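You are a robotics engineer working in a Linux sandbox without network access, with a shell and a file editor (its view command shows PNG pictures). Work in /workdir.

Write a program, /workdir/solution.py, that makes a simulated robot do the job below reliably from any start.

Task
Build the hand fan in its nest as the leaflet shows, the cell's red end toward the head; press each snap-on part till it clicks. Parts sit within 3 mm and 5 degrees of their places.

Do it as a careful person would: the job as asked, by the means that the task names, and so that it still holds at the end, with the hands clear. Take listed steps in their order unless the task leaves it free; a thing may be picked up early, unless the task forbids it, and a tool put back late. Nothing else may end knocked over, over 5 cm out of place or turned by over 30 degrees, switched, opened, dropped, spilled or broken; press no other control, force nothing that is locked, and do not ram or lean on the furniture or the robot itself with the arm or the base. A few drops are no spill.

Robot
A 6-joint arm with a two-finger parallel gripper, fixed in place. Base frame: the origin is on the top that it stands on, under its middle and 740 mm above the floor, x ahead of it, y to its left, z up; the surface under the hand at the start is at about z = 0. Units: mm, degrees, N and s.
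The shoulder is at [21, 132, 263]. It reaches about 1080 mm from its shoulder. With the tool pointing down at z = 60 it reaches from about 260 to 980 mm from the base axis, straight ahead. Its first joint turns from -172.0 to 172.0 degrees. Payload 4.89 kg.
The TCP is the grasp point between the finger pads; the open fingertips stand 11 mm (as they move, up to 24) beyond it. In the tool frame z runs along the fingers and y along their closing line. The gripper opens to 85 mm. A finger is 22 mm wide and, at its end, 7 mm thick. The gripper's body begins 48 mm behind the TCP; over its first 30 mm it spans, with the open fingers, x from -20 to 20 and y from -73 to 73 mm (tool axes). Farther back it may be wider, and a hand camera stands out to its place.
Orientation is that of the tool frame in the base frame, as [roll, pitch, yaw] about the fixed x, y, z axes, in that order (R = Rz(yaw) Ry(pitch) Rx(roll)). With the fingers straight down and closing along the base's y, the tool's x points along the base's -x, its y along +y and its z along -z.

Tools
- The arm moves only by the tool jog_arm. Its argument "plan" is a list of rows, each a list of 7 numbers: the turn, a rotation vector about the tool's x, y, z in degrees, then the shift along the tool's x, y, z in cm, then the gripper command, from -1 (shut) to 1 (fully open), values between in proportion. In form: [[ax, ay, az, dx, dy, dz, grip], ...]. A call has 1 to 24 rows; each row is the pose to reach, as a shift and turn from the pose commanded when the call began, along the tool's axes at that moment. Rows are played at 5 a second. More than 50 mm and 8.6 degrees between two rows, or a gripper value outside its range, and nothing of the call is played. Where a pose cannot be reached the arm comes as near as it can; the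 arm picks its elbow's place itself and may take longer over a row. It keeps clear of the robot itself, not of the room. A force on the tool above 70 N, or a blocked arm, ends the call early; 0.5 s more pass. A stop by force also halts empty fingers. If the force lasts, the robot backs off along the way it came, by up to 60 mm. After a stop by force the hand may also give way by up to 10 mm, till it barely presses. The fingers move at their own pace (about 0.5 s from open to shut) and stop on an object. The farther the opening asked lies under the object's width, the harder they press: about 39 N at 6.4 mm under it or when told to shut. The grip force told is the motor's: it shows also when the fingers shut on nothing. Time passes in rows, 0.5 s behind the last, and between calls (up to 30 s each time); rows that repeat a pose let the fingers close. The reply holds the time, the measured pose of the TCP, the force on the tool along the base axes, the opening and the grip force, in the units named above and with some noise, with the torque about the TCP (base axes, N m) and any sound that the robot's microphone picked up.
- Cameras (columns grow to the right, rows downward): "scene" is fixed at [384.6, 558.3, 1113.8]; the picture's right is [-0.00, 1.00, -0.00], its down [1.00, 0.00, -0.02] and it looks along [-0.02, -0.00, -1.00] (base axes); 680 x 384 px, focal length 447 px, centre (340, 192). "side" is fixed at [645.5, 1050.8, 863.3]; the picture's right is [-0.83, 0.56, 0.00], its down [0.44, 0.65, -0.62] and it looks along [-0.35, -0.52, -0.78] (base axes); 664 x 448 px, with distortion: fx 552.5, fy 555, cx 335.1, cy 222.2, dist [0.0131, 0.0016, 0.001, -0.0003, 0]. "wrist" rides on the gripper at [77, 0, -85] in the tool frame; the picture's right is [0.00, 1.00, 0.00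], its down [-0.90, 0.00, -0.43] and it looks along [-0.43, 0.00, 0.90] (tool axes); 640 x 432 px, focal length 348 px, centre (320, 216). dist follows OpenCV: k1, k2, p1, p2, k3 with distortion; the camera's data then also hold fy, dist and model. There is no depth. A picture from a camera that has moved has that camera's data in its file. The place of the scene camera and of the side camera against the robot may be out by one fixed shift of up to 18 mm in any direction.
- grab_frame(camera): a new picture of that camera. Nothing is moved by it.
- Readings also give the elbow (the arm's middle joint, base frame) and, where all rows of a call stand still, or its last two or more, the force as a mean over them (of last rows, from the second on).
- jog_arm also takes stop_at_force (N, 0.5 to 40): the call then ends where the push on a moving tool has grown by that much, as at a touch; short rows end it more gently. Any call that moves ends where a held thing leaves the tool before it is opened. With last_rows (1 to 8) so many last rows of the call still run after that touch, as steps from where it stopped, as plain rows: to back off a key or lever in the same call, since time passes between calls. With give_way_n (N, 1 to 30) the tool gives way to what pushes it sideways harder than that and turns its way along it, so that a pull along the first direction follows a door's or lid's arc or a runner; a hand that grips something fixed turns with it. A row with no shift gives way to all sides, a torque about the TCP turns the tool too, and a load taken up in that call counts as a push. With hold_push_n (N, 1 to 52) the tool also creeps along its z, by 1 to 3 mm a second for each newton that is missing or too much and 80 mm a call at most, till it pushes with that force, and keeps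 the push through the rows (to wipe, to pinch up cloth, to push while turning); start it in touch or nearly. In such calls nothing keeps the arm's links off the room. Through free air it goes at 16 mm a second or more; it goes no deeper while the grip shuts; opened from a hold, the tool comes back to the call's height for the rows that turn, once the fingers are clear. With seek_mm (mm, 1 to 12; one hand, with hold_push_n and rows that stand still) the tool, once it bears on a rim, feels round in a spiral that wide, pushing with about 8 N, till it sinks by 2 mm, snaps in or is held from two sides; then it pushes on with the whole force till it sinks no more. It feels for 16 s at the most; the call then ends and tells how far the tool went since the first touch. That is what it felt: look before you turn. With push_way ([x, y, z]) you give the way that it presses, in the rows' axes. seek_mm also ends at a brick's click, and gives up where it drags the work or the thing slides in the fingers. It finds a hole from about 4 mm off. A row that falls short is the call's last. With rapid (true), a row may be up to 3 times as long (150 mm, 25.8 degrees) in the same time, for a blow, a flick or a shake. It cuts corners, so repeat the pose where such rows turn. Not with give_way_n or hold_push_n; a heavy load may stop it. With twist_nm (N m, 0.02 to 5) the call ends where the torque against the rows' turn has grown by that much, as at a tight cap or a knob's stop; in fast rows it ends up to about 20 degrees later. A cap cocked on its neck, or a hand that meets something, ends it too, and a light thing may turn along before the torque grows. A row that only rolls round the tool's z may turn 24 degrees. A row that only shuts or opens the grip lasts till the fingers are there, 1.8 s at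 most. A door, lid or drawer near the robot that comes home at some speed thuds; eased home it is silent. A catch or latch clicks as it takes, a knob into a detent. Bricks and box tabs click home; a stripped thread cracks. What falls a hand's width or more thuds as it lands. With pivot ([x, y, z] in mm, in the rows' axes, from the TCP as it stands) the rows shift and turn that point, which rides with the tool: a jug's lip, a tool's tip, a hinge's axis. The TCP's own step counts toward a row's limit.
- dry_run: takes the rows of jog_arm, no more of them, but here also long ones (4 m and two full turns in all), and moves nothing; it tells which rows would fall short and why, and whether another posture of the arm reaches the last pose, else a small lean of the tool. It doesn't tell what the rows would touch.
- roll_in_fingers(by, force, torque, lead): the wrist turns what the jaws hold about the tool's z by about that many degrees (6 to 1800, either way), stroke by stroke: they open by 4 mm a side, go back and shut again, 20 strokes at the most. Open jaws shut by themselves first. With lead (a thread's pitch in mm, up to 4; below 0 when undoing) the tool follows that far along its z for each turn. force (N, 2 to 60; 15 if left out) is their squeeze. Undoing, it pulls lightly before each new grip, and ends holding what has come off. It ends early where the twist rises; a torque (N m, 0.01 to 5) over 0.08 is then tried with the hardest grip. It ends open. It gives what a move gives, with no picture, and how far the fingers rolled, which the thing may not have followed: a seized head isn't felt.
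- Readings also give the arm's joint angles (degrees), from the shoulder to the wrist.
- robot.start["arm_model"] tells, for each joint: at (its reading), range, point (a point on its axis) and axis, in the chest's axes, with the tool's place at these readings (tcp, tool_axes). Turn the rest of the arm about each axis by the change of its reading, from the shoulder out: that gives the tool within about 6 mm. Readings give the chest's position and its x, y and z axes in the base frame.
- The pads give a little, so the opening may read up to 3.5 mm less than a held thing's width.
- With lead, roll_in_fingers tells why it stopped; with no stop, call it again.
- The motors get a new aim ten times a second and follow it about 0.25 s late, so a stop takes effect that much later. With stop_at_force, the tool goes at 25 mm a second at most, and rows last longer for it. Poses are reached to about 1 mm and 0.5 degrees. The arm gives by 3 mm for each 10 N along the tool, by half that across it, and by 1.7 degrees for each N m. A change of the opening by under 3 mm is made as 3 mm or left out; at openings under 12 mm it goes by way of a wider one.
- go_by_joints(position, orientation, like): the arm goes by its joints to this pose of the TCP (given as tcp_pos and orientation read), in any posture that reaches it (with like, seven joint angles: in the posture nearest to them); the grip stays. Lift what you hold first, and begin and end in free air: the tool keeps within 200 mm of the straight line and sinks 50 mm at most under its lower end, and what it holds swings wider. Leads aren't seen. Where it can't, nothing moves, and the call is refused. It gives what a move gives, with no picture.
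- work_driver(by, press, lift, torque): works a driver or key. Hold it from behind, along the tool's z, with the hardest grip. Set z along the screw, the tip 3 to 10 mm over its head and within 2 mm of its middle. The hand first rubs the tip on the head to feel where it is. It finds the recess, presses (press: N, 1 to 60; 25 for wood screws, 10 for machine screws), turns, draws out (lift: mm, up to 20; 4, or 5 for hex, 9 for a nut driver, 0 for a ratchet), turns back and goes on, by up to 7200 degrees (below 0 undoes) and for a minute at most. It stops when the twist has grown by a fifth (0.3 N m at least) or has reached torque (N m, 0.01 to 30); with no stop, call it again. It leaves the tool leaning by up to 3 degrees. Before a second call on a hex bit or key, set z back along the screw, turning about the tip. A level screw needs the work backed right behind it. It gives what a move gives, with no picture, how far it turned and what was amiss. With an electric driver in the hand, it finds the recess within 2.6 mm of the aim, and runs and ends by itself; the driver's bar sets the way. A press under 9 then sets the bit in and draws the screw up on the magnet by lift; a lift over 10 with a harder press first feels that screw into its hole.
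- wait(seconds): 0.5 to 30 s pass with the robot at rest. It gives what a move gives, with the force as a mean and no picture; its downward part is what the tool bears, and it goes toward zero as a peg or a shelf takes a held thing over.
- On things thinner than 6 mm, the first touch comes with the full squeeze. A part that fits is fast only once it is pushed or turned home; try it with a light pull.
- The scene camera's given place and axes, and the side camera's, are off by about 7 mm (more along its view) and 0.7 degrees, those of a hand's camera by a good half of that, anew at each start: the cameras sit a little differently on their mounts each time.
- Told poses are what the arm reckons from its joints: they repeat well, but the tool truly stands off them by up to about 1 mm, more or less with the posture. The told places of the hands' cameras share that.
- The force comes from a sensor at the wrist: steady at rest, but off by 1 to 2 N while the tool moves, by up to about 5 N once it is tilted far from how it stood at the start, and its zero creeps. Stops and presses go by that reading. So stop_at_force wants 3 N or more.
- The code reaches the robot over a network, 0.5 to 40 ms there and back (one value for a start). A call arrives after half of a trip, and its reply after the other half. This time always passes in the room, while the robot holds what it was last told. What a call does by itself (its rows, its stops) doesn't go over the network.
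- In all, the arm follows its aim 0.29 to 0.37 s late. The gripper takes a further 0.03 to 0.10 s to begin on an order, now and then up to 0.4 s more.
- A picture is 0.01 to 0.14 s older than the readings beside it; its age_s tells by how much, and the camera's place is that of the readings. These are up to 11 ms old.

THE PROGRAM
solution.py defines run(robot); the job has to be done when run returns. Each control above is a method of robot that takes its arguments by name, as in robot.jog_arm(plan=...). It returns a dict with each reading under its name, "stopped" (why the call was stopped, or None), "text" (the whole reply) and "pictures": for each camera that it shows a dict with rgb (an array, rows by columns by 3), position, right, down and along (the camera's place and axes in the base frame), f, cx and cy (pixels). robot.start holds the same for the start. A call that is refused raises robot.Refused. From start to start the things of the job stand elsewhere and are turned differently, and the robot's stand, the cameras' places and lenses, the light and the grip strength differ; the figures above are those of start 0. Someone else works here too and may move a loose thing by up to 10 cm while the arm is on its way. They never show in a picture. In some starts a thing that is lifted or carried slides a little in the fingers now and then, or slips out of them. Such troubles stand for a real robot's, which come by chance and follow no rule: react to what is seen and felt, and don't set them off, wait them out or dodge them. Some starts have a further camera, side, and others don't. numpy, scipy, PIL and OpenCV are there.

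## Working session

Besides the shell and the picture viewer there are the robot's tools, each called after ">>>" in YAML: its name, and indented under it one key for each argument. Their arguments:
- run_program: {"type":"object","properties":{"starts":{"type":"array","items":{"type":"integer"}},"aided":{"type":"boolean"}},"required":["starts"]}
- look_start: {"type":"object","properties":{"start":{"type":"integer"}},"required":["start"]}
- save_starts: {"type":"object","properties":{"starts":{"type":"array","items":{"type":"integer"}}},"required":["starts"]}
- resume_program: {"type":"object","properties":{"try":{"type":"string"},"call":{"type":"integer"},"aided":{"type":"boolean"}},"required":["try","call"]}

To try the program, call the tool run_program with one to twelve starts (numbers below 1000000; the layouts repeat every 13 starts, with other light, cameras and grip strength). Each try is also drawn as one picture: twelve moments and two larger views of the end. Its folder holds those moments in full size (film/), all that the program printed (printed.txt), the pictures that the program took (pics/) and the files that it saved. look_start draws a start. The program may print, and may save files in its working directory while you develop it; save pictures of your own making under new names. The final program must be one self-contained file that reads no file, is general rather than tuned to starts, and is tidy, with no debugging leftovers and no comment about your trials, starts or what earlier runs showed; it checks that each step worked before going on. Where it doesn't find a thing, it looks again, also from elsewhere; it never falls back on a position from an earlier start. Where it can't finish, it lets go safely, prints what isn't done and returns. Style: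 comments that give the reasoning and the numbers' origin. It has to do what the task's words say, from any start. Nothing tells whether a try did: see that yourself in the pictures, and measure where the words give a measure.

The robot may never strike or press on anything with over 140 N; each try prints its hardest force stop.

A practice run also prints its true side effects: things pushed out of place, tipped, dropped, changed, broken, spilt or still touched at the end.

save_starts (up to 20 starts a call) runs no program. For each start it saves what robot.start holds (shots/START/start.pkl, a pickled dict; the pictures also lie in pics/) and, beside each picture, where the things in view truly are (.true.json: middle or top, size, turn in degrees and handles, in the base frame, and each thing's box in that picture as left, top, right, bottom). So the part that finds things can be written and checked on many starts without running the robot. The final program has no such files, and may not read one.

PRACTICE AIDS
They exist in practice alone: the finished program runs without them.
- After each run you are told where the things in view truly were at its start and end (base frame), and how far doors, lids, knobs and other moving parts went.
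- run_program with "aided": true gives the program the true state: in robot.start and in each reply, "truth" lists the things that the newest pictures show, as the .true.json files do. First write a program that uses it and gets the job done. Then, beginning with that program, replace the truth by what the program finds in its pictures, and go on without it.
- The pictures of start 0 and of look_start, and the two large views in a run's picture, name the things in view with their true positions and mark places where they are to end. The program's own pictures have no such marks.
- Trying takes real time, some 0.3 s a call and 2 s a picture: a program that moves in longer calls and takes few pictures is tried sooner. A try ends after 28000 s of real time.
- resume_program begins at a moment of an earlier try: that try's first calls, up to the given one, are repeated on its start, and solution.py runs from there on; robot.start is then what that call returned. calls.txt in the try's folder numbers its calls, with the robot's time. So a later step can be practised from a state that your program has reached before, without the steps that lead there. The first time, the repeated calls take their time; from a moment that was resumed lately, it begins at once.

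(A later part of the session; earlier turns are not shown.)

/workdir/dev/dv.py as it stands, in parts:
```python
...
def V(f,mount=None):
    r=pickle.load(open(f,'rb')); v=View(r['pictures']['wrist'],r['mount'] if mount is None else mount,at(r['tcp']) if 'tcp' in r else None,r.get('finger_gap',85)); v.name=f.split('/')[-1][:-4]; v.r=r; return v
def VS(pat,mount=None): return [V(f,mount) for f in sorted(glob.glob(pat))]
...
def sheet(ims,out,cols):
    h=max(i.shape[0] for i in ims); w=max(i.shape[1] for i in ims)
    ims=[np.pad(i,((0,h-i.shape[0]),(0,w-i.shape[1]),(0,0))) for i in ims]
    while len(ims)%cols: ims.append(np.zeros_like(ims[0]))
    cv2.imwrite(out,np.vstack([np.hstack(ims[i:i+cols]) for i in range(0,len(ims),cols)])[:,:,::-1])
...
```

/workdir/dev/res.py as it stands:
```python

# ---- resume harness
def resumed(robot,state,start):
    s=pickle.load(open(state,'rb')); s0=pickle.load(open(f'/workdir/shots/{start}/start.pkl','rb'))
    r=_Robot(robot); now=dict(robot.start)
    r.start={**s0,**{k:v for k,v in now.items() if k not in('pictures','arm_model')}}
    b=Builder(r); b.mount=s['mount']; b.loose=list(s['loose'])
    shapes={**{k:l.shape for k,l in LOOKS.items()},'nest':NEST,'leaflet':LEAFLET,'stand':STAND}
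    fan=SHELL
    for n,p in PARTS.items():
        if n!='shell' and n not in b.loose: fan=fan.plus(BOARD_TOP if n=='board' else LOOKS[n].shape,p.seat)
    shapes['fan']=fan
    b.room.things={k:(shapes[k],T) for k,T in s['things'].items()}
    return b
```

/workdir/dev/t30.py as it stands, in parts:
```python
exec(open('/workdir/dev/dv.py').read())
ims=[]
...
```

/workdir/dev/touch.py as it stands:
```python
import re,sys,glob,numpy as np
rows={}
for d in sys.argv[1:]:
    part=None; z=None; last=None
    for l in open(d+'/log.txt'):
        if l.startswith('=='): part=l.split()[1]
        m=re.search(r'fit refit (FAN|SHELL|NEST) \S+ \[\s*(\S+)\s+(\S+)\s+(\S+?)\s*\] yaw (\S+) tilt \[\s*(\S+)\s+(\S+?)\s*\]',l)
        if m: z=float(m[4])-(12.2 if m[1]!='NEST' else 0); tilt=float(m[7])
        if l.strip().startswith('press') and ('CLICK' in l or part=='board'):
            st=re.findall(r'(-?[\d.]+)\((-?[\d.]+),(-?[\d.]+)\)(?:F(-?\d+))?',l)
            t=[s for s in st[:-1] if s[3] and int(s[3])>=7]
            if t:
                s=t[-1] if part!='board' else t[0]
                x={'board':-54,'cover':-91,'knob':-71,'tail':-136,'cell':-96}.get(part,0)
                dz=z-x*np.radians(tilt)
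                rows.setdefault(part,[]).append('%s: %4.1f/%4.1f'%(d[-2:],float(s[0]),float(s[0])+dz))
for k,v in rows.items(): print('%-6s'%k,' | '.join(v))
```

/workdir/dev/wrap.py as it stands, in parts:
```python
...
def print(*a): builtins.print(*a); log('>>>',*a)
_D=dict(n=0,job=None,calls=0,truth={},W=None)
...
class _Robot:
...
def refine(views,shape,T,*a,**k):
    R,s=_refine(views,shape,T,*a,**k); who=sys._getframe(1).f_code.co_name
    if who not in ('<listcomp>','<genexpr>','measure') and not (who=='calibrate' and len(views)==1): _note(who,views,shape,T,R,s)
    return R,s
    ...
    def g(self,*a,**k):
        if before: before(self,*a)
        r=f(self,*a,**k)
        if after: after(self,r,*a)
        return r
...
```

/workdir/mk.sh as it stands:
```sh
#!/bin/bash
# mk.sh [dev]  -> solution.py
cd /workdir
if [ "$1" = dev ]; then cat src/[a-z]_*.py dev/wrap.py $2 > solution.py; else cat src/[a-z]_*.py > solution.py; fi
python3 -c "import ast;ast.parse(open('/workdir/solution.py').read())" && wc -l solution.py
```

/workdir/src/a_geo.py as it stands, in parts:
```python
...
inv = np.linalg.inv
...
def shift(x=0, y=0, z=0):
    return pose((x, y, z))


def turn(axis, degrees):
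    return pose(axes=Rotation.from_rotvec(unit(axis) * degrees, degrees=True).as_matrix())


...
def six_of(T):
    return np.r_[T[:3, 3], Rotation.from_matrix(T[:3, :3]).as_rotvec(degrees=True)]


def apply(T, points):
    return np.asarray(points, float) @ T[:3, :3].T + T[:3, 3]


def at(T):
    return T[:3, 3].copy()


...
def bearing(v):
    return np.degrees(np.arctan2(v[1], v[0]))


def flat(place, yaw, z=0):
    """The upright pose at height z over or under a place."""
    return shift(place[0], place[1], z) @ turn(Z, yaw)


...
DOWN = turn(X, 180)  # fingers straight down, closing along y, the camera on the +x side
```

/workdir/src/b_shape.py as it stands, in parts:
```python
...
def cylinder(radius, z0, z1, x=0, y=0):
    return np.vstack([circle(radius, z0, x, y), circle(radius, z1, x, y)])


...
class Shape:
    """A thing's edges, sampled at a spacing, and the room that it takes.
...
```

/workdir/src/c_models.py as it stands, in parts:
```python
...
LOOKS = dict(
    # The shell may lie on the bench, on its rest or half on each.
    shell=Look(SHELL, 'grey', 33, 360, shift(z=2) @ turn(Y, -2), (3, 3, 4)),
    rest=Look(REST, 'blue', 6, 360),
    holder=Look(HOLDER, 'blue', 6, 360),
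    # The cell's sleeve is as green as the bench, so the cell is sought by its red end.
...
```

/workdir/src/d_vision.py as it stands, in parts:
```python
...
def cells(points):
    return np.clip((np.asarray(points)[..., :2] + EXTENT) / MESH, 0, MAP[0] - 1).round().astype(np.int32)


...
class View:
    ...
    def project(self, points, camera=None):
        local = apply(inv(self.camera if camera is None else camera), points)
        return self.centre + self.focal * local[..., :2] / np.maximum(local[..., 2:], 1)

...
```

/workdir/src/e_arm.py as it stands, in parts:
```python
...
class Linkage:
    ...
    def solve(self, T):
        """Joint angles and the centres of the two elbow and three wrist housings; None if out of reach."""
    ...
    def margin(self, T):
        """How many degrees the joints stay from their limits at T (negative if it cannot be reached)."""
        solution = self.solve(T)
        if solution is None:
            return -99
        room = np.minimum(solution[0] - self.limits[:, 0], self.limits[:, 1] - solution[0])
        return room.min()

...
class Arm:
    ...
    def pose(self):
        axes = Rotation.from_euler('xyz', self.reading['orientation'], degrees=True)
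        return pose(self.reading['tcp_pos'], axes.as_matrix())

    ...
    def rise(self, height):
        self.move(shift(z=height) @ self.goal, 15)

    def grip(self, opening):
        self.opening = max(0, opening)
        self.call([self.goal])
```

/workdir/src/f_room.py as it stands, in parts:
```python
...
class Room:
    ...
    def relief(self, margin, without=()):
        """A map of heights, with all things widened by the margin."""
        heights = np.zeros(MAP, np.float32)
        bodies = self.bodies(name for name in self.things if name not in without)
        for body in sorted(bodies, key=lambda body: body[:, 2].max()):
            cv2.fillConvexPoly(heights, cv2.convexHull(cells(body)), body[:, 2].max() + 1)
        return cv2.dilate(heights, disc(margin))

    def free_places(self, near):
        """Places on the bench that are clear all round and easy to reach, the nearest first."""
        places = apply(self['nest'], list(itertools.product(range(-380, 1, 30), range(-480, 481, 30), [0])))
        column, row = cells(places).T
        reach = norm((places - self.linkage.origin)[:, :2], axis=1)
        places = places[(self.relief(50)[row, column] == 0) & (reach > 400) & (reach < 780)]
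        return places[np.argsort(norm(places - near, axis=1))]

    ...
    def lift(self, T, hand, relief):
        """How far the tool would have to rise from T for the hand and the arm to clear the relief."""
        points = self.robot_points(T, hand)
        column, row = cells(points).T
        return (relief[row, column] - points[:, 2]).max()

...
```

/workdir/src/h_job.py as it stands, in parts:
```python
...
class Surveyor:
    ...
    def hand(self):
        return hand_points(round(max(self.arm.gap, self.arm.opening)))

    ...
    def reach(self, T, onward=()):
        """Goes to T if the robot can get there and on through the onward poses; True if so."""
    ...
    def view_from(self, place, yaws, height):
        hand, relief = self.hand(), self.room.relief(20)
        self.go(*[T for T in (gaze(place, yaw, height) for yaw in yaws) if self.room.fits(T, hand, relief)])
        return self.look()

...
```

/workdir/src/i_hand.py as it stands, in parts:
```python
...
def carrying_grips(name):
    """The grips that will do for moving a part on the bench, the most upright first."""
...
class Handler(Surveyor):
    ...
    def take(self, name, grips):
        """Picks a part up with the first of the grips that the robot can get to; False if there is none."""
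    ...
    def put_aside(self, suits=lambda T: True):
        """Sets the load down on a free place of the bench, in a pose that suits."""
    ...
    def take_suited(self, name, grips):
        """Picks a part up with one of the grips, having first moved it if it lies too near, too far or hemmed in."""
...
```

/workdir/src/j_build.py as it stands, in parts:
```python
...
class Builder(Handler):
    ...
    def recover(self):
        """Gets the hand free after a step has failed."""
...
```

View /workdir/dev/m1.png

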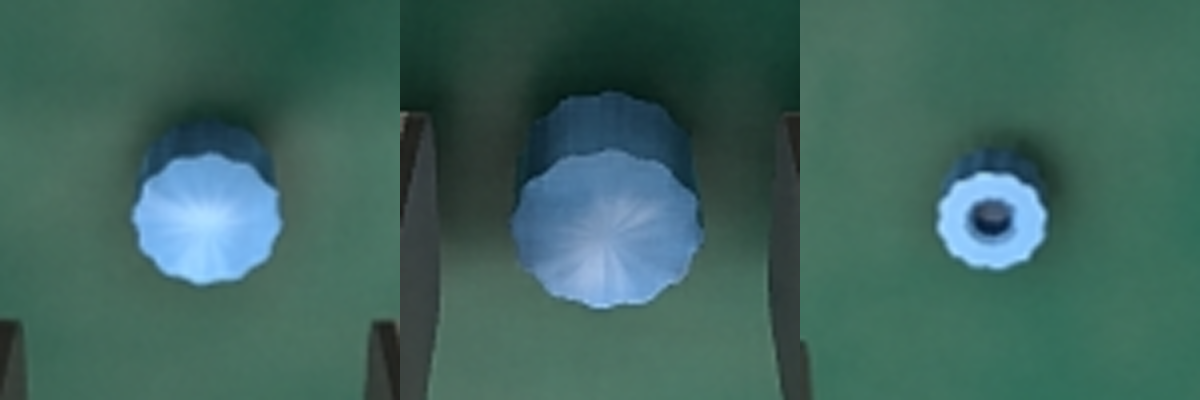

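```bash
cd /workdir
cat > dev/t31.py <<'E'
exec(open('/workdir/dev/dv.py').read())
import time
def truth(r,n):
    t=r.get('truth') or []
    return {x['name'].split()[-1].replace('loop','tail'):x for x in (t['things'] if isinstance(t,dict) else t)}.get(n)
rows={}
for f in sorted(glob.glob('/workdir/runs/03[01]_start*/*_aim_*.pkl')):
    v=V(f); n=v.r['load']; held=v.r['held']; sh=LOOKS[n].shape; x=truth(v.r,n)
    if not x: continue
    if n=='shell': held=held@np.diag([1,v.r['finger_gap']/36.2,1,1])
    fr=v.hand@shift(z=20); T0=v.hand@held; t0=time.time()
    A,a=refine([v],sh,T0,(1.5,.5,.15,.3,.5,1),(5,3,2,1.5),fr)
    fits=[]
    for dx in (-3,0,3):
      for dz in (-3,0,3):
        fits.append(refine([v],sh,fr@shift(dx,0,dz)@inv(fr)@T0,(3,.5,3,.3,4,1),(4,3,2,1.5),fr))
    B,b=max(fits,key=lambda f:f[1])
    s=lambda T:six_of(inv(fr)@T@inv(T0)@fr)[[0,2,4]]
    mid=apply(inv(v.hand),x['centre'])-apply(held,(sh.corners.min(0)+sh.corners.max(0))/2)
    rows.setdefault(n,[]).append('%s tr %s t%s | fix %s %.2f | free %s %.2f'%(f.split('/')[3][2:]+'/'+v.name[:3],mid[[0,2]].round(1),x.get('tilt'),s(A).round(1),a,s(B).round(1),b))
for n,r in rows.items():
    print(n); print('\n'.join(' '.join(x.split()) for x in r))
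E
python3 dev/t31.py | sed 's/_start/_/'
```

```text
shell
0_13/015 tr [0.3 5.7] t1 | fix [-0.1 -0.1 0.6] 0.76 | free [0.7 2.1 3.6] 0.78
0_14/018 tr [-1.4 6.1] t1 | fix [0.3 0. 0.7] 0.80 | free [0.3 0.1 0.7] 0.80
0_15/016 tr [-1.3 6.5] t0 | fix [0.1 0.1 0.5] 0.86 | free [0.1 0.2 0.5] 0.85
0_17/015 tr [-0.5 5.8] t0 | fix [ 0.1 -0. 0.1] 0.85 | free [ 0.1 -0. 0.1] 0.86
1_14/018 tr [-1.5 6.4] t1 | fix [ 0.3 -0.1 0.6] 0.79 | free [ 0.3 -0.2 0.6] 0.79
1_15/016 tr [-0.7 6.1] t0 | fix [0.4 0.1 0.6] 0.85 | free [0.4 0.1 0.6] 0.85
1_16/016 tr [-0.7 6.1] t0 | fix [ 0.5 -0.2 -0. ] 0.80 | free [ 0.6 -0.4 -0. ] 0.85
1_17/015 tr [8.6 7.5] t12 | fix [-0.1 0.1 0.4] 0.39 | free [-2.1 -4.3 -0.5] 0.36
1_17/018 tr [-1.6 6.2] t0 | fix [ 0.1 0.2 -0. ] 0.82 | free [-0. 0.4 -0. ] 0.82
1_18/014 tr [-1. 8.] t4 | fix [ 0.5 -0. -0.5] 0.43 | free [ 0.9 -0.3 -2.1] 0.70
1_19/015 tr [-0.3 6.1] t0 | fix [0.4 0.3 0.2] 0.82 | free [0.1 0.7 0.2] 0.84
motor
0_13/019 tr [-0.6 0.4] t0 | fix [-0.2 0. -0.7] 0.70 | free [-0.8 0.8 -1.7] 0.73
0_14/026 tr [0.4 0.4] t0 | fix [-0. 0. -0.6] 0.65 | free [-3.7 4.3 0.7] 0.69
0_15/020 tr [ 0.7 -0.1] t0 | fix [-0.1 0. -0.7] 0.60 | free [-3.4 3.9 -4.5] 0.68
0_17/019 tr [-0. -0.] t0 | fix [ 0. 0. -0.6] 0.64 | free [-0.6 0.8 -1.5] 0.65
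1_14/022 tr [0.5 2.9] t0 | fix [-0.2 0. -0.1] 0.47 | free [-0.2 2.5 -0.9] 0.72
1_15/020 tr [0.5 0.3] t0 | fix [-0.1 0. -0.7] 0.66 | free [-4.3 4.5 0.1] 0.68
1_16/020 tr [ 0.6 -0.5] t0 | fix [ 0. -0. -0.8] 0.78 | free [-0.1 0. -1.6] 0.78
1_17/022 tr [0.2 0.4] t0 | fix [-0.2 0. -0.9] 0.58 | free [-3.9 3.9 0.4] 0.62
1_18/018 tr [0.3 0.3] t0 | fix [ 0.1 -0. -0.4] 0.60 | free [-3.6 4.2 0.6] 0.66
1_19/019 tr [ 0.2 -0.2] t0 | fix [-0.1 0. -0.5] 0.68 | free [-4.2 4.7 0.4] 0.70
rotor
0_13/022 tr [-1.2 0.7] t0 | fix [-0. 0. 0.1] 0.87 | free [-0.1 0. 0.1] 0.87
0_14/031 tr [-1.2 0.4] t0 | fix [ 0. -0. 0.2] 0.86 | free [ 0.1 -0.1 0.2] 0.87
0_15/025 tr [-0.9 1.3] t0 | fix [ 0. -0. -0.2] 0.92 | free [ 0.2 -0.3 -0.1] 0.93
0_17/025 tr [-1. 1.1] t1 | fix [-0.2 -0.1 0.1] 0.84 | free [ 0. -0.4 0.4] 0.88
1_14/028 tr [-1.8 1.8] t0 | fix [0.1 0.1 0.4] 0.89 | free [-0.1 0.6 0.3] 0.85
1_15/026 tr [-1.2 0.1] t0 | fix [ 0.1 -0.1 -0.3] 0.89 | free [ 0.4 -0.6 -0.2] 0.92
1_16/026 tr [-1.1 0.3] t0 | fix [ 0.1 -0.1 -0. ] 0.84 | free [ 0.2 -0.3 0. ] 0.89
1_18/022 tr [-1.1 0.9] t0 | fix [ 0.2 -0.1 -0. ] 0.83 | free [ 0.3 -0.5 0.2] 0.86
1_19/023 tr [-0.1 0.6] t1 | fix [-0. -0.1 0.1] 0.89 | free [ 0.1 -0.3 0.2] 0.90
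board
0_13/026 tr [-0.2 1.7] t0 | fix [0.1 0. 0.4] 0.80 | free [-1.6 2.7 -0.1] 0.85
0_13/029 tr [0.7 0.8] t0 | fix [-0.1 0.1 -0.1] 0.76 | free [-1.4 1.6 0.5] 0.81
0_14/037 tr [0.2 1.8] t2 | fix [-0.1 0. 1. ] 0.74 | free [-3.5 5.5 -0.2] 0.81
0_14/040 tr [-0.2 0.3] t2 | fix [-0.6 0. -0.6] 0.74 | free [-0.9 0.5 -1.2] 0.76
0_15/029 tr [ 3.6 -1.8] t172 | fix [-0.2 -0. -0.7] 0.61 | free [1.7 0.7 3.3] 0.66
0_15/036 tr [ 5.4 -3.3] t171 | fix [-0.2 -0. -0.6] 0.43 | free [ 3.6 -2. 4.5] 0.56
0_17/031 tr [0.3 1.1] t2 | fix [-0.1 0. 0.4] 0.83 | free [-2.3 3.4 -0.4] 0.86
0_17/034 tr [-0.5 0.8] t2 | fix [-0.5 0.1 -0.7] 0.75 | free [-2.1 2.3 -0.4] 0.79
1_14/035 tr [-0.6 2.1] t1 | fix [0. 0. 0.5] 0.81 | free [-2.6 4.2 -0.6] 0.81
1_14/038 tr [-0.2 0.4] t2 | fix [-0.2 0. -0.6] 0.75 | free [-2.9 3.8 -0.7] 0.78
1_15/033 tr [-0.7 1.3] t1 | fix [-0.3 0. 0.1] 0.75 | free [-2.4 3.1 -0.6] 0.82
1_15/036 tr [0. 0.8] t2 | fix [ 0. 0. -0.6] 0.71 | free [-1.5 2.1 -0.8] 0.74
1_16/031 tr [0.1 1.8] t1 | fix [0.4 0. 0.3] 0.68 | free [ 2.4 -3.1 1. ] 0.79
1_16/035 tr [-0.3 1.3] t1 | fix [-0.2 0. 0.2] 0.79 | free [-2.3 3.1 -0.5] 0.86
1_16/038 tr [ 0.2 -0.1] t1 | fix [-0.3 0.1 -0.7] 0.79 | free [-1.2 1.2 -0.9] 0.83
1_18/029 tr [0.1 1.6] t2 | fix [-0.1 0. 0.6] 0.78 | free [-2.3 3.4 0.3] 0.80
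1_18/032 tr [0.4 0.8] t1 | fix [-0.1 0. -0.4] 0.69 | free [-0.2 0.4 -1.5] 0.68
1_19/028 tr [0.3 0.9] t1 | fix [0. 0. 0.3] 0.84 | free [-1.9 3.1 -0.3] 0.84
1_19/031 tr [ 0.2 -0.3] t1 | fix [-0.2 0.1 -0.4] 0.69 | free [-1.2 1.5 -0. ] 0.71
cell
0_13/033 tr [0.3 0.5] t9 | fix [0.2 0. 0.2] 0.80 | free [-0.2 0.7 -0.6] 0.82
0_13/036 tr [0.4 0.1] t24 | fix [-0.1 0. 0.1] 0.78 | free [-0.5 0.7 -0.5] 0.84
0_14/044 tr [0.9 1. ] t7 | fix [ 0. 0.1 -0.1] 0.78 | free [-0.1 0.5 -1. ] 0.85
0_17/038 tr [0.9 1.2] t9 | fix [0.3 0.2 0.1] 0.79 | free [-0.3 1.1 -0.9] 0.80
1_14/042 tr [0.8 0.7] t10 | fix [0. 0.1 0. ] 0.81 | free [-0.2 0.7 -1. ] 0.89
1_15/040 tr [1.4 0.6] t10 | fix [0.2 0.1 0. ] 0.76 | free [-0.4 0.9 -0.9] 0.78
1_16/042 tr [0.6 0.3] t10 | fix [-0. 0. -0.] 0.79 | free [-0.9 1.4 -1.6] 0.89
1_18/036 tr [1.1 0.1] t8 | fix [-0.1 0. -0.2] 0.78 | free [-0.2 0.5 -1.8] 0.79
1_19/038 tr [-0.1 0.5] t1 | fix [0.1 0. 0.2] 0.81 | free [0. 0.1 0.2] 0.81
cover
0_13/039 tr [-0.6 1.7] t0 | fix [-0.1 0.1 -0.3] 0.84 | free [-0.3 0.4 -0.5] 0.85
0_14/047 tr [-0.4 1.5] t0 | fix [-0.4 0.1 -0.3] 0.89 | free [-0.4 0.2 -0.4] 0.90
0_17/041 tr [0.1 2.5] t0 | fix [-0. 0.2 -0.1] 0.81 | free [-0.2 0.5 -0.4] 0.83
1_14/045 tr [-0.4 2.6] t1 | fix [0.1 0.2 0.1] 0.87 | free [-0.1 0.5 -0.2] 0.88
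1_15/043 tr [0.2 1.8] t0 | fix [-0.1 0.1 -0.1] 0.78 | free [-0.4 0.5 -0.4] 0.82
1_16/045 tr [0.3 1.9] t0 | fix [-0.1 0. -0.2] 0.82 | free [-0.1 0.1 -0.2] 0.81
1_18/041 tr [0.6 1.8] t0 | fix [0.3 0.1 0.3] 0.75 | free [0.1 0.3 0.2] 0.76
1_19/041 tr [-0.3 -1.8] t4 | fix [ 0.1 -0.1 0.4] 0.44 | free [-0.3 -3.8 -4.1] 0.88
knob
0_13/044 tr [1.1 0.1] t0 | fix [-0. 0.1 0.7] 0.63 | free [-1.2 1.6 1.5] 0.78
0_14/053 tr [ 3.2 -2.9] t84 | fix [-0.4 -0.1 -0.1] 0.44 | free [ 3.4 -2.8 1.2] 0.61
0_17/044 tr [ 0.5 -0.1] t1 | fix [0. 0.2 0.7] 0.73 | free [-1.2 1.8 1.8] 0.81
0_17/047 tr [ 0.5 -0.1] t1 | fix [-0. 0.1 0.6] 0.75 | free [-0.8 1.2 1.7] 0.80
1_14/049 tr [0.7 0.3] t1 | fix [0.2 0. 0.2] 0.65 | free [-0.5 1. 3.3] 0.74
1_15/047 tr [ 0.5 -0.7] t0 | fix [-0.1 0.1 0.5] 0.70 | free [-0.9 1.2 1.5] 0.75
1_18/045 tr [ 1.1 -0.9] t1 | fix [-0.1 0. 0.2] 0.72 | free [-1. 1.7 1.5] 0.79
1_19/044 tr [-0. 0.3] t0 | fix [-0. 0.1 0.4] 0.69 | free [-1.8 2.8 1.5] 0.75
tail
0_13/049 tr [ 1.3 -0.1] t1 | fix [ 0.3 -0.3 0.8] 0.71 | free [ 1.3 -1.9 -0.1] 0.85
0_17/050 tr [0.6 0. ] t1 | fix [-0. -0.2 0.2] 0.65 | free [ 0.5 -0.8 0.1] 0.66
0_17/053 tr [ 1.7 -0.2] t0 | fix [ 0.5 -0.2 0.2] 0.60 | free [ 1.6 -1.4 0.1] 0.67
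1_14/053 tr [0.7 0.4] t0 | fix [ 0.3 -0. 0.2] 0.74 | free [ 0.5 -0.3 0.3] 0.74
1_15/053 tr [0.2 0.8] t1 | fix [ 0.1 -0.1 0.3] 0.71 | free [ 0.5 -0.5 0.6] 0.71
1_18/054 tr [ 0.3 -0.1] t0 | fix [ 0.4 -0.2 0.7] 0.69 | free [ 1. -1. 0.8] 0.70
1_19/048 tr [-0.2 0.7] t1 | fix [ 0. -0.2 0.6] 0.68 | free [ 0.9 -1.2 0.7] 0.75
guard
0_13/052 tr [0.1 1.5] t0 | fix [ 0.1 -0. -0. ] 0.75 | free [ 0.1 0. -0. ] 0.76
1_14/057 tr [0.3 1.4] t1 | fix [ 0.1 -0.1 -0. ] 0.74 | free [ 0.2 -0.2 0. ] 0.74
1_15/057 tr [-0.1 0.9] t1 | fix [ 0.2 -0.1 0. ] 0.71 | free [ 0.3 -0.4 0.2] 0.73
1_18/058 tr [-0.1 1.5] t1 | fix [ 0.2 -0.1 -0.1] 0.71 | free [ 0.3 -0.2 0. ] 0.73
1_18/061 tr [0.5 1.4] t1 | fix [ 0.3 -0. 0.1] 0.74 | free [ 0.3 -0.1 0.2] 0.75
1_18/064 tr [-0. 1.5] t1 | fix [ 0.2 -0.1 -0.2] 0.75 | free [ 0.2 -0.2 -0.1] 0.77
1_19/052 tr [0. 1.1] t0 | fix [ 0.2 -0. 0.3] 0.75 | free [ 0.2 -0.1 0.4] 0.76
cap
0_13/055 tr [ 0.1 -0.8] t0 | fix [0.2 0.1 0.2] 0.79 | free [-0.7 1.3 -0.6] 0.78
1_14/061 tr [ 0.3 -0.6] t0 | fix [-0.2 0.1 -0.2] 0.76 | free [-0.7 0.9 -0.9] 0.75
1_15/061 tr [ 0.4 -0.2] t0 | fix [-0.1 0.1 -0.2] 0.64 | free [-1.4 2. -1.3] 0.71
1_18/068 tr [ 0.2 -0.3] t0 | fix [-0.1 -0. -0.9] 0.63 | free [-5.4 6.3 -1.4] 0.64
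1_19/058 tr [ 0.7 -0.5] t0 | fix [-0.1 0.1 0.3] 0.67 | free [-1.5 2.3 -0.7] 0.70
```

```bash
cd /workdir && cp -r src old/src3 && cat > dev/x4.py <<'E'
def run(robot):
    b=resumed(robot,'/workdir/runs/031_start15/state_motor.pk',15); arm=b.arm; rng=np.random.default_rng(1)
    for n in ('motor','rotor','board','cover','knob','tail','guard','cap'):
        _D['part']=n
        try:
            gs=[g for g in carrying_grips(n)]
            lean=lambda g:np.degrees(np.arctan2(-(LOOKS[n].lying@g.tool)[2,0]*-1,-(LOOKS[n].lying@g.tool)[2,2]))
            gs=[g for g in gs if 35<=lean(g)<=41] if n not in('rotor','guard') else [g for g in gs if 29<=lean(g)<=41]
            if not b.take(n,gs): print(n,'no take'); continue
            done=False
            for place in b.room.free_places(at(arm.goal))[::2]:
                if b.room.relief(70)[tuple(cells(place)[::-1])]: continue
                for d in (0,30,-30,180):
                    W=flat(place,bearing(place-arm.linkage.origin)+180+d)@turn(Y,-72 if n not in('motor','tail') else -50)@DOWN
                    W=shift(z=22-apply(W@b.held,LOOKS[n].shape.corners)[:,2].min())@W
                    W=pose((place-at(W@b.held))*(1,1,0))@W
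                    if b.room.fits(W,b.hand(),b.room.relief(10),20) and b.reach(W): done=True; break
                if done: break
            if not done: print(n,'no place'); b.put_aside(); continue
            b.load=None; arm.grip(85); arm.rise(80)
            for side in (180,90,-90):
                with contextlib.suppress(Trouble): b.view_from(place,bearing(place-arm.linkage.origin)+side+np.array([0,25,-25]),200)
            x=_D['truth'][n]; print(n,x['centre'],x['tilt'],place)
            b.room.things[n]=(Shape(9,[cylinder(max(x['size'])/2,0,x['foot_top_z'][1])]),flat(x['centre'],0))
        except Trouble as t: print(n,t); b.recover()
E
./mk.sh dev "dev/res.py dev/x4.py"
```

```text
1587 solution.py
```

>>> resume_program:
  try: "031_start15"
  call: 74
  aided: true

```text
start 15: the program ran to its end; ended at 444 s after 168 calls; force stops 0; side effects: none; picture: runs/033_start15/film.png
truly, at the start (base frame, mm): rear shell middle [316.0, 385.0, 23.0], turned -162.0 degrees; circuit board middle [346.0, 723.0, 3.0], turned -71.0 degrees; fan motor middle [474.0, 203.0, 12.0], turned 19.0 degrees; small rotor middle [242.0, 206.0, 8.0], turned 116.0 degrees; battery cell middle [278.0, 683.0, 15.0], turned 90.0 degrees; handle cover middle [174.0, 667.0, 10.0], turned -77.0 degrees; speed knob middle [91.0, 616.0, 5.0], turned -36.0 degrees; tail loop middle [124.0, 188.0, 12.0], turned -83.0 degrees; front guard middle [38.0, 772.0, 7.0], turned -161.0 degrees; hub cap middle [184.0, 802.0, 5.0], turned 7.0 degrees
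truly, at the end (base frame, mm): rear shell middle [166.0, 500.0, 33.0], turned 90.0 degrees; circuit board middle [370.0, 488.0, 3.0], turned 173.0 degrees; fan motor middle [437.0, 195.0, 10.0], turned 35.0 degrees; small rotor middle [378.0, 257.0, 8.0], turned 112.0 degrees; battery cell middle [278.0, 683.0, 15.0], turned 90.0 degrees; handle cover middle [393.0, 367.0, 10.0], turned 116.0 degrees; speed knob middle [497.0, 396.0, 8.0], turned 170.0 degrees; tail loop middle [452.0, 47.0, 12.0], turned -124.0 degrees; front guard middle [137.0, 681.0, 7.0], turned -169.0 degrees; hub cap middle [168.0, 771.0, 5.0], turned 7.0 degrees; cell holder middle [278.0, 660.0, 7.0], turned 90.0 degrees; hand fan leaflet middle [-63.0, 453.0, 133.0], turned 84.0 degrees; shell rest middle [197.0, 330.0, 8.0], turned 90.0 degrees
motor [437.0, 195.0, 10.0] 143 [467.08 200.12   0.1 ]
rotor [378.0, 257.0, 8.0] 0 [377.16 260.24   0.1 ]
board [370.0, 488.0, 3.0] 90 [377.5  530.24   0.1 ]
cover [393.0, 367.0, 10.0] 0 [407.31 380.2    0.1 ]
knob [497.0, 396.0, 8.0] 90 [497.39 440.08   0.1 ]
tail [452.0, 47.0, 12.0] 90 [466.9   50.12   0.1 ]
guard no place
cap no place
```

```bash
cd /workdir && cat > dev/t32.py <<'E'
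exec(open('/workdir/dev/dv.py').read())
def truth(r,n):
    t=r.get('truth') or []
    return {x['name'].split()[-1].replace('loop','tail'):x for x in (t['things'] if isinstance(t,dict) else t)}.get(n)
ims=[]
for f in sorted(glob.glob(sys.argv[1])):
    v=V(f); n=v.name.split('_')[-1]; x=truth(v.r,n)
    if not x: continue
    h=int(max(x['size'])*1.25+14)
    c=v.project(np.array(x['centre'],float)); im=cv2.getRectSubPix(v.rgb,(2*h,2*h),tuple(map(float,c))); ims.append(cv2.resize(im.astype(np.uint8),(200,200),interpolation=cv2.INTER_CUBIC))
sheet(ims,'dev/m1.png',6)
E
python3 dev/t32.py 'runs/033_start15/*_run_*.pkl'
```

```text
(no output)
```

View /workdir/dev/m1.png

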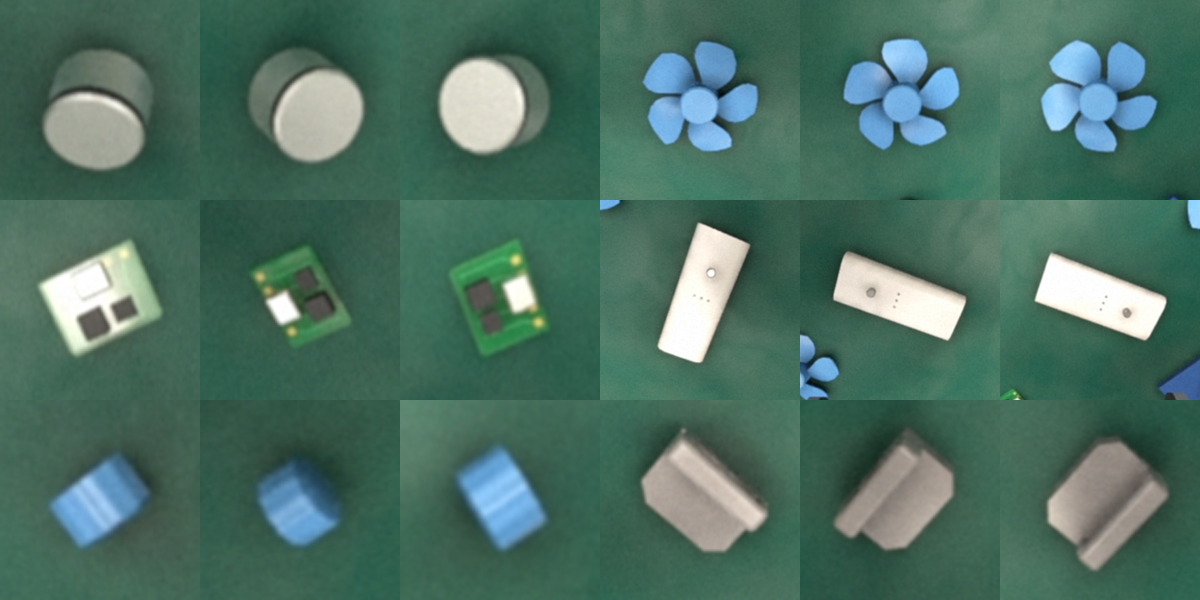

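```bash
cd /workdir && cat > dev/x5.py <<'E'
def run(robot):
    stage,start,names=open('/workdir/dev/sq.txt').read().split()
    b=resumed(robot,f'/workdir/runs/031_start{start}/state_{stage}.pk',int(start)); arm=b.arm; rng=np.random.default_rng(int(start)); N=b.room['nest']
    def views(n):
        arm.opening=85; _D['part']=n
        for side in (180,90,0,-90):
            with contextlib.suppress(Trouble): b.view_from(apply(N,(-50,0,0)),bearing(N[:3,0])+side+np.array([0,20,-20]),210)
    views('none')
    for n in names.split(','):
        n,x,y=n.split(':'); _D['part']=n
        try:
            b.take_suited(n,carrying_grips(n)[:24])
            P=apply(N,(float(x),float(y),0)); ok=False
            for d in (180,150,210,90,0):
                W=flat(P,bearing(N[:3,0])+d)@turn(Y,-rng.uniform(5,30))@DOWN
                W=pose((P-at(W@b.held))*(1,1,0))@W
                W=shift(z=b.room.lift(W,b.hand(),b.room.relief(10))+14)@W if arm.linkage.solve(W) else W
                if arm.linkage.margin(W)>2 and b.reach(W): ok=True; break
            b.load=None; arm.grip(85); arm.rise(60); views(n)
            x=_D['truth'][n]; print(n,apply(inv(N),x['centre']),x['tilt'])
            b.room.things[n]=(Shape(9,[cylinder(max(x['size'])/2,0,x['foot_top_z'][1])]),flat(x['centre'],0))
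        except Trouble as t: print(n,t); b.recover()
E
echo "motor 15 motor:18:12,knob:-100:25,board:-85:0,cap:-20:50,tail:-150:-5,cover:-100:-30,guard:15:-15" > dev/sq.txt; ./mk.sh dev "dev/res.py dev/x5.py"
```

```text
1584 solution.py
```

>>> resume_program:
  try: "031_start15"
  call: 74
  aided: true

```text
start 15: the program ran to its end; ended at 411 s after 185 calls; force stops 0; side effects: none; picture: runs/034_start15/film.png
truly, at the start (base frame, mm): rear shell middle [316.0, 385.0, 23.0], turned -162.0 degrees; circuit board middle [346.0, 723.0, 3.0], turned -71.0 degrees; fan motor middle [474.0, 203.0, 12.0], turned 19.0 degrees; small rotor middle [242.0, 206.0, 8.0], turned 116.0 degrees; battery cell middle [278.0, 683.0, 15.0], turned 90.0 degrees; handle cover middle [174.0, 667.0, 10.0], turned -77.0 degrees; speed knob middle [91.0, 616.0, 5.0], turned -36.0 degrees; tail loop middle [124.0, 188.0, 12.0], turned -83.0 degrees; front guard middle [38.0, 772.0, 7.0], turned -161.0 degrees; hub cap middle [184.0, 802.0, 5.0], turned 7.0 degrees
truly, at the end (base frame, mm): rear shell middle [166.0, 500.0, 33.0], turned 90.0 degrees; circuit board middle [346.0, 723.0, 3.0], turned -71.0 degrees; fan motor middle [110.0, 475.0, 31.0], turned -56.0 degrees; small rotor middle [242.0, 206.0, 8.0], turned 116.0 degrees; battery cell middle [278.0, 683.0, 15.0], turned 90.0 degrees; handle cover middle [233.0, 590.0, 8.0], turned 92.0 degrees; speed knob middle [205.0, 416.0, 8.0], turned -96.0 degrees; tail loop middle [345.0, 504.0, 7.0], turned -93.0 degrees; front guard middle [105.0, 510.0, 61.0], turned -160.0 degrees; hub cap middle [159.0, 407.0, 5.0], turned 27.0 degrees; shell rest middle [197.0, 330.0, 8.0],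 turned 90.0 degrees; hand fan leaflet middle [-63.0, 453.0, 133.0], turned 84.0 degrees; cell holder middle [278.0, 660.0, 7.0], turned 90.0 degrees
motor [ 7.43 25.57 30.9 ] 70
knob [-87.64  84.45   7.9 ] 90
board the board lies the other way round
cap [-41.65  93.51   4.9 ] 0
tail [-227.53   -3.72    6.9 ] 128
cover [-115.42  -89.58    7.9 ] 174
guard [12.48 -9.42 60.9 ] 0
```

```bash
cd /workdir && echo "rotor 19 rotor:10:22,cell:-90:12,knob:-30:-50,cover:-110:-25,cap:-160:30,tail:-60:40" > dev/sq.txt
```

```text
(no output)
```

>>> resume_program:
  try: "031_start19"
  call: 104
  aided: true

```text
start 19: the program ran to its end; ended at 457 s after 180 calls; force stops 0; side effects: none; picture: runs/035_start19/film.png
truly, at the start (base frame, mm): rear shell middle [379.0, 543.0, 22.0], turned -60.0 degrees; circuit board middle [418.0, 398.0, 3.0], turned 79.0 degrees; fan motor middle [113.0, 437.0, 12.0], turned -13.0 degrees; small rotor middle [437.0, 321.0, 8.0], turned 3.0 degrees; battery cell middle [389.0, 730.0, 15.0], turned 55.0 degrees; handle cover middle [154.0, 691.0, 10.0], turned 67.0 degrees; speed knob middle [235.0, 682.0, 5.0], turned -47.0 degrees; tail loop middle [315.0, 144.0, 12.0], turned -17.0 degrees; front guard middle [211.0, 826.0, 6.0], turned -21.0 degrees; hub cap middle [514.0, 880.0, 5.0], turned -56.0 degrees; shell rest middle [249.0, 380.0, 8.0], turned 90.0 degrees
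truly, at the end (base frame, mm): rear shell middle [217.0, 550.0, 33.0], turned 90.0 degrees; circuit board middle [418.0, 398.0, 3.0], turned 79.0 degrees; fan motor middle [170.0, 550.0, 29.0], turned -13.0 degrees; small rotor middle [173.0, 543.0, 48.0], turned 4.0 degrees; battery cell middle [267.0, 551.0, 40.0], turned 71.0 degrees; handle cover middle [304.0, 638.0, 8.0], turned 86.0 degrees; speed knob middle [283.0, 702.0, 5.0], turned -98.0 degrees; tail loop middle [354.0, 456.0, 6.0], turned 173.0 degrees; front guard middle [211.0, 826.0, 6.0], turned -21.0 degrees; hub cap middle [344.0, 518.0, 17.0], turned -59.0 degrees; shell rest middle [249.0, 380.0, 8.0], turned 90.0 degrees; hand fan leaflet middle [-32.0, 546.0, 133.0], turned 88.0 degrees; cell holder middle [376.0, 711.0, 7.0], turned 55.0 degrees
rotor [ 6.62 20.04 56.84] 20
cell [-97.38  -0.98  39.84] 120
knob [-113.35 -151.98    4.84] 0
cover [-134.36  -87.98    7.84] 174
cap [-174.38   32.01   16.84] 0
tail [-184.39   94.01    5.84] 128
```

```bash
cd /workdir && cat > dev/t33.py <<'E'
exec(open('/workdir/dev/dv.py').read())
vs=VS('runs/034_start15/*_views_guard.pkl')[1::2]+VS('runs/035_start19/*_views_tail.pkl')[1::2]
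sheet([v.rgb.astype(np.uint8) for v in vs],'dev/m1.png',2)
E
python3 dev/t33.py
```

```text
(no output)
```

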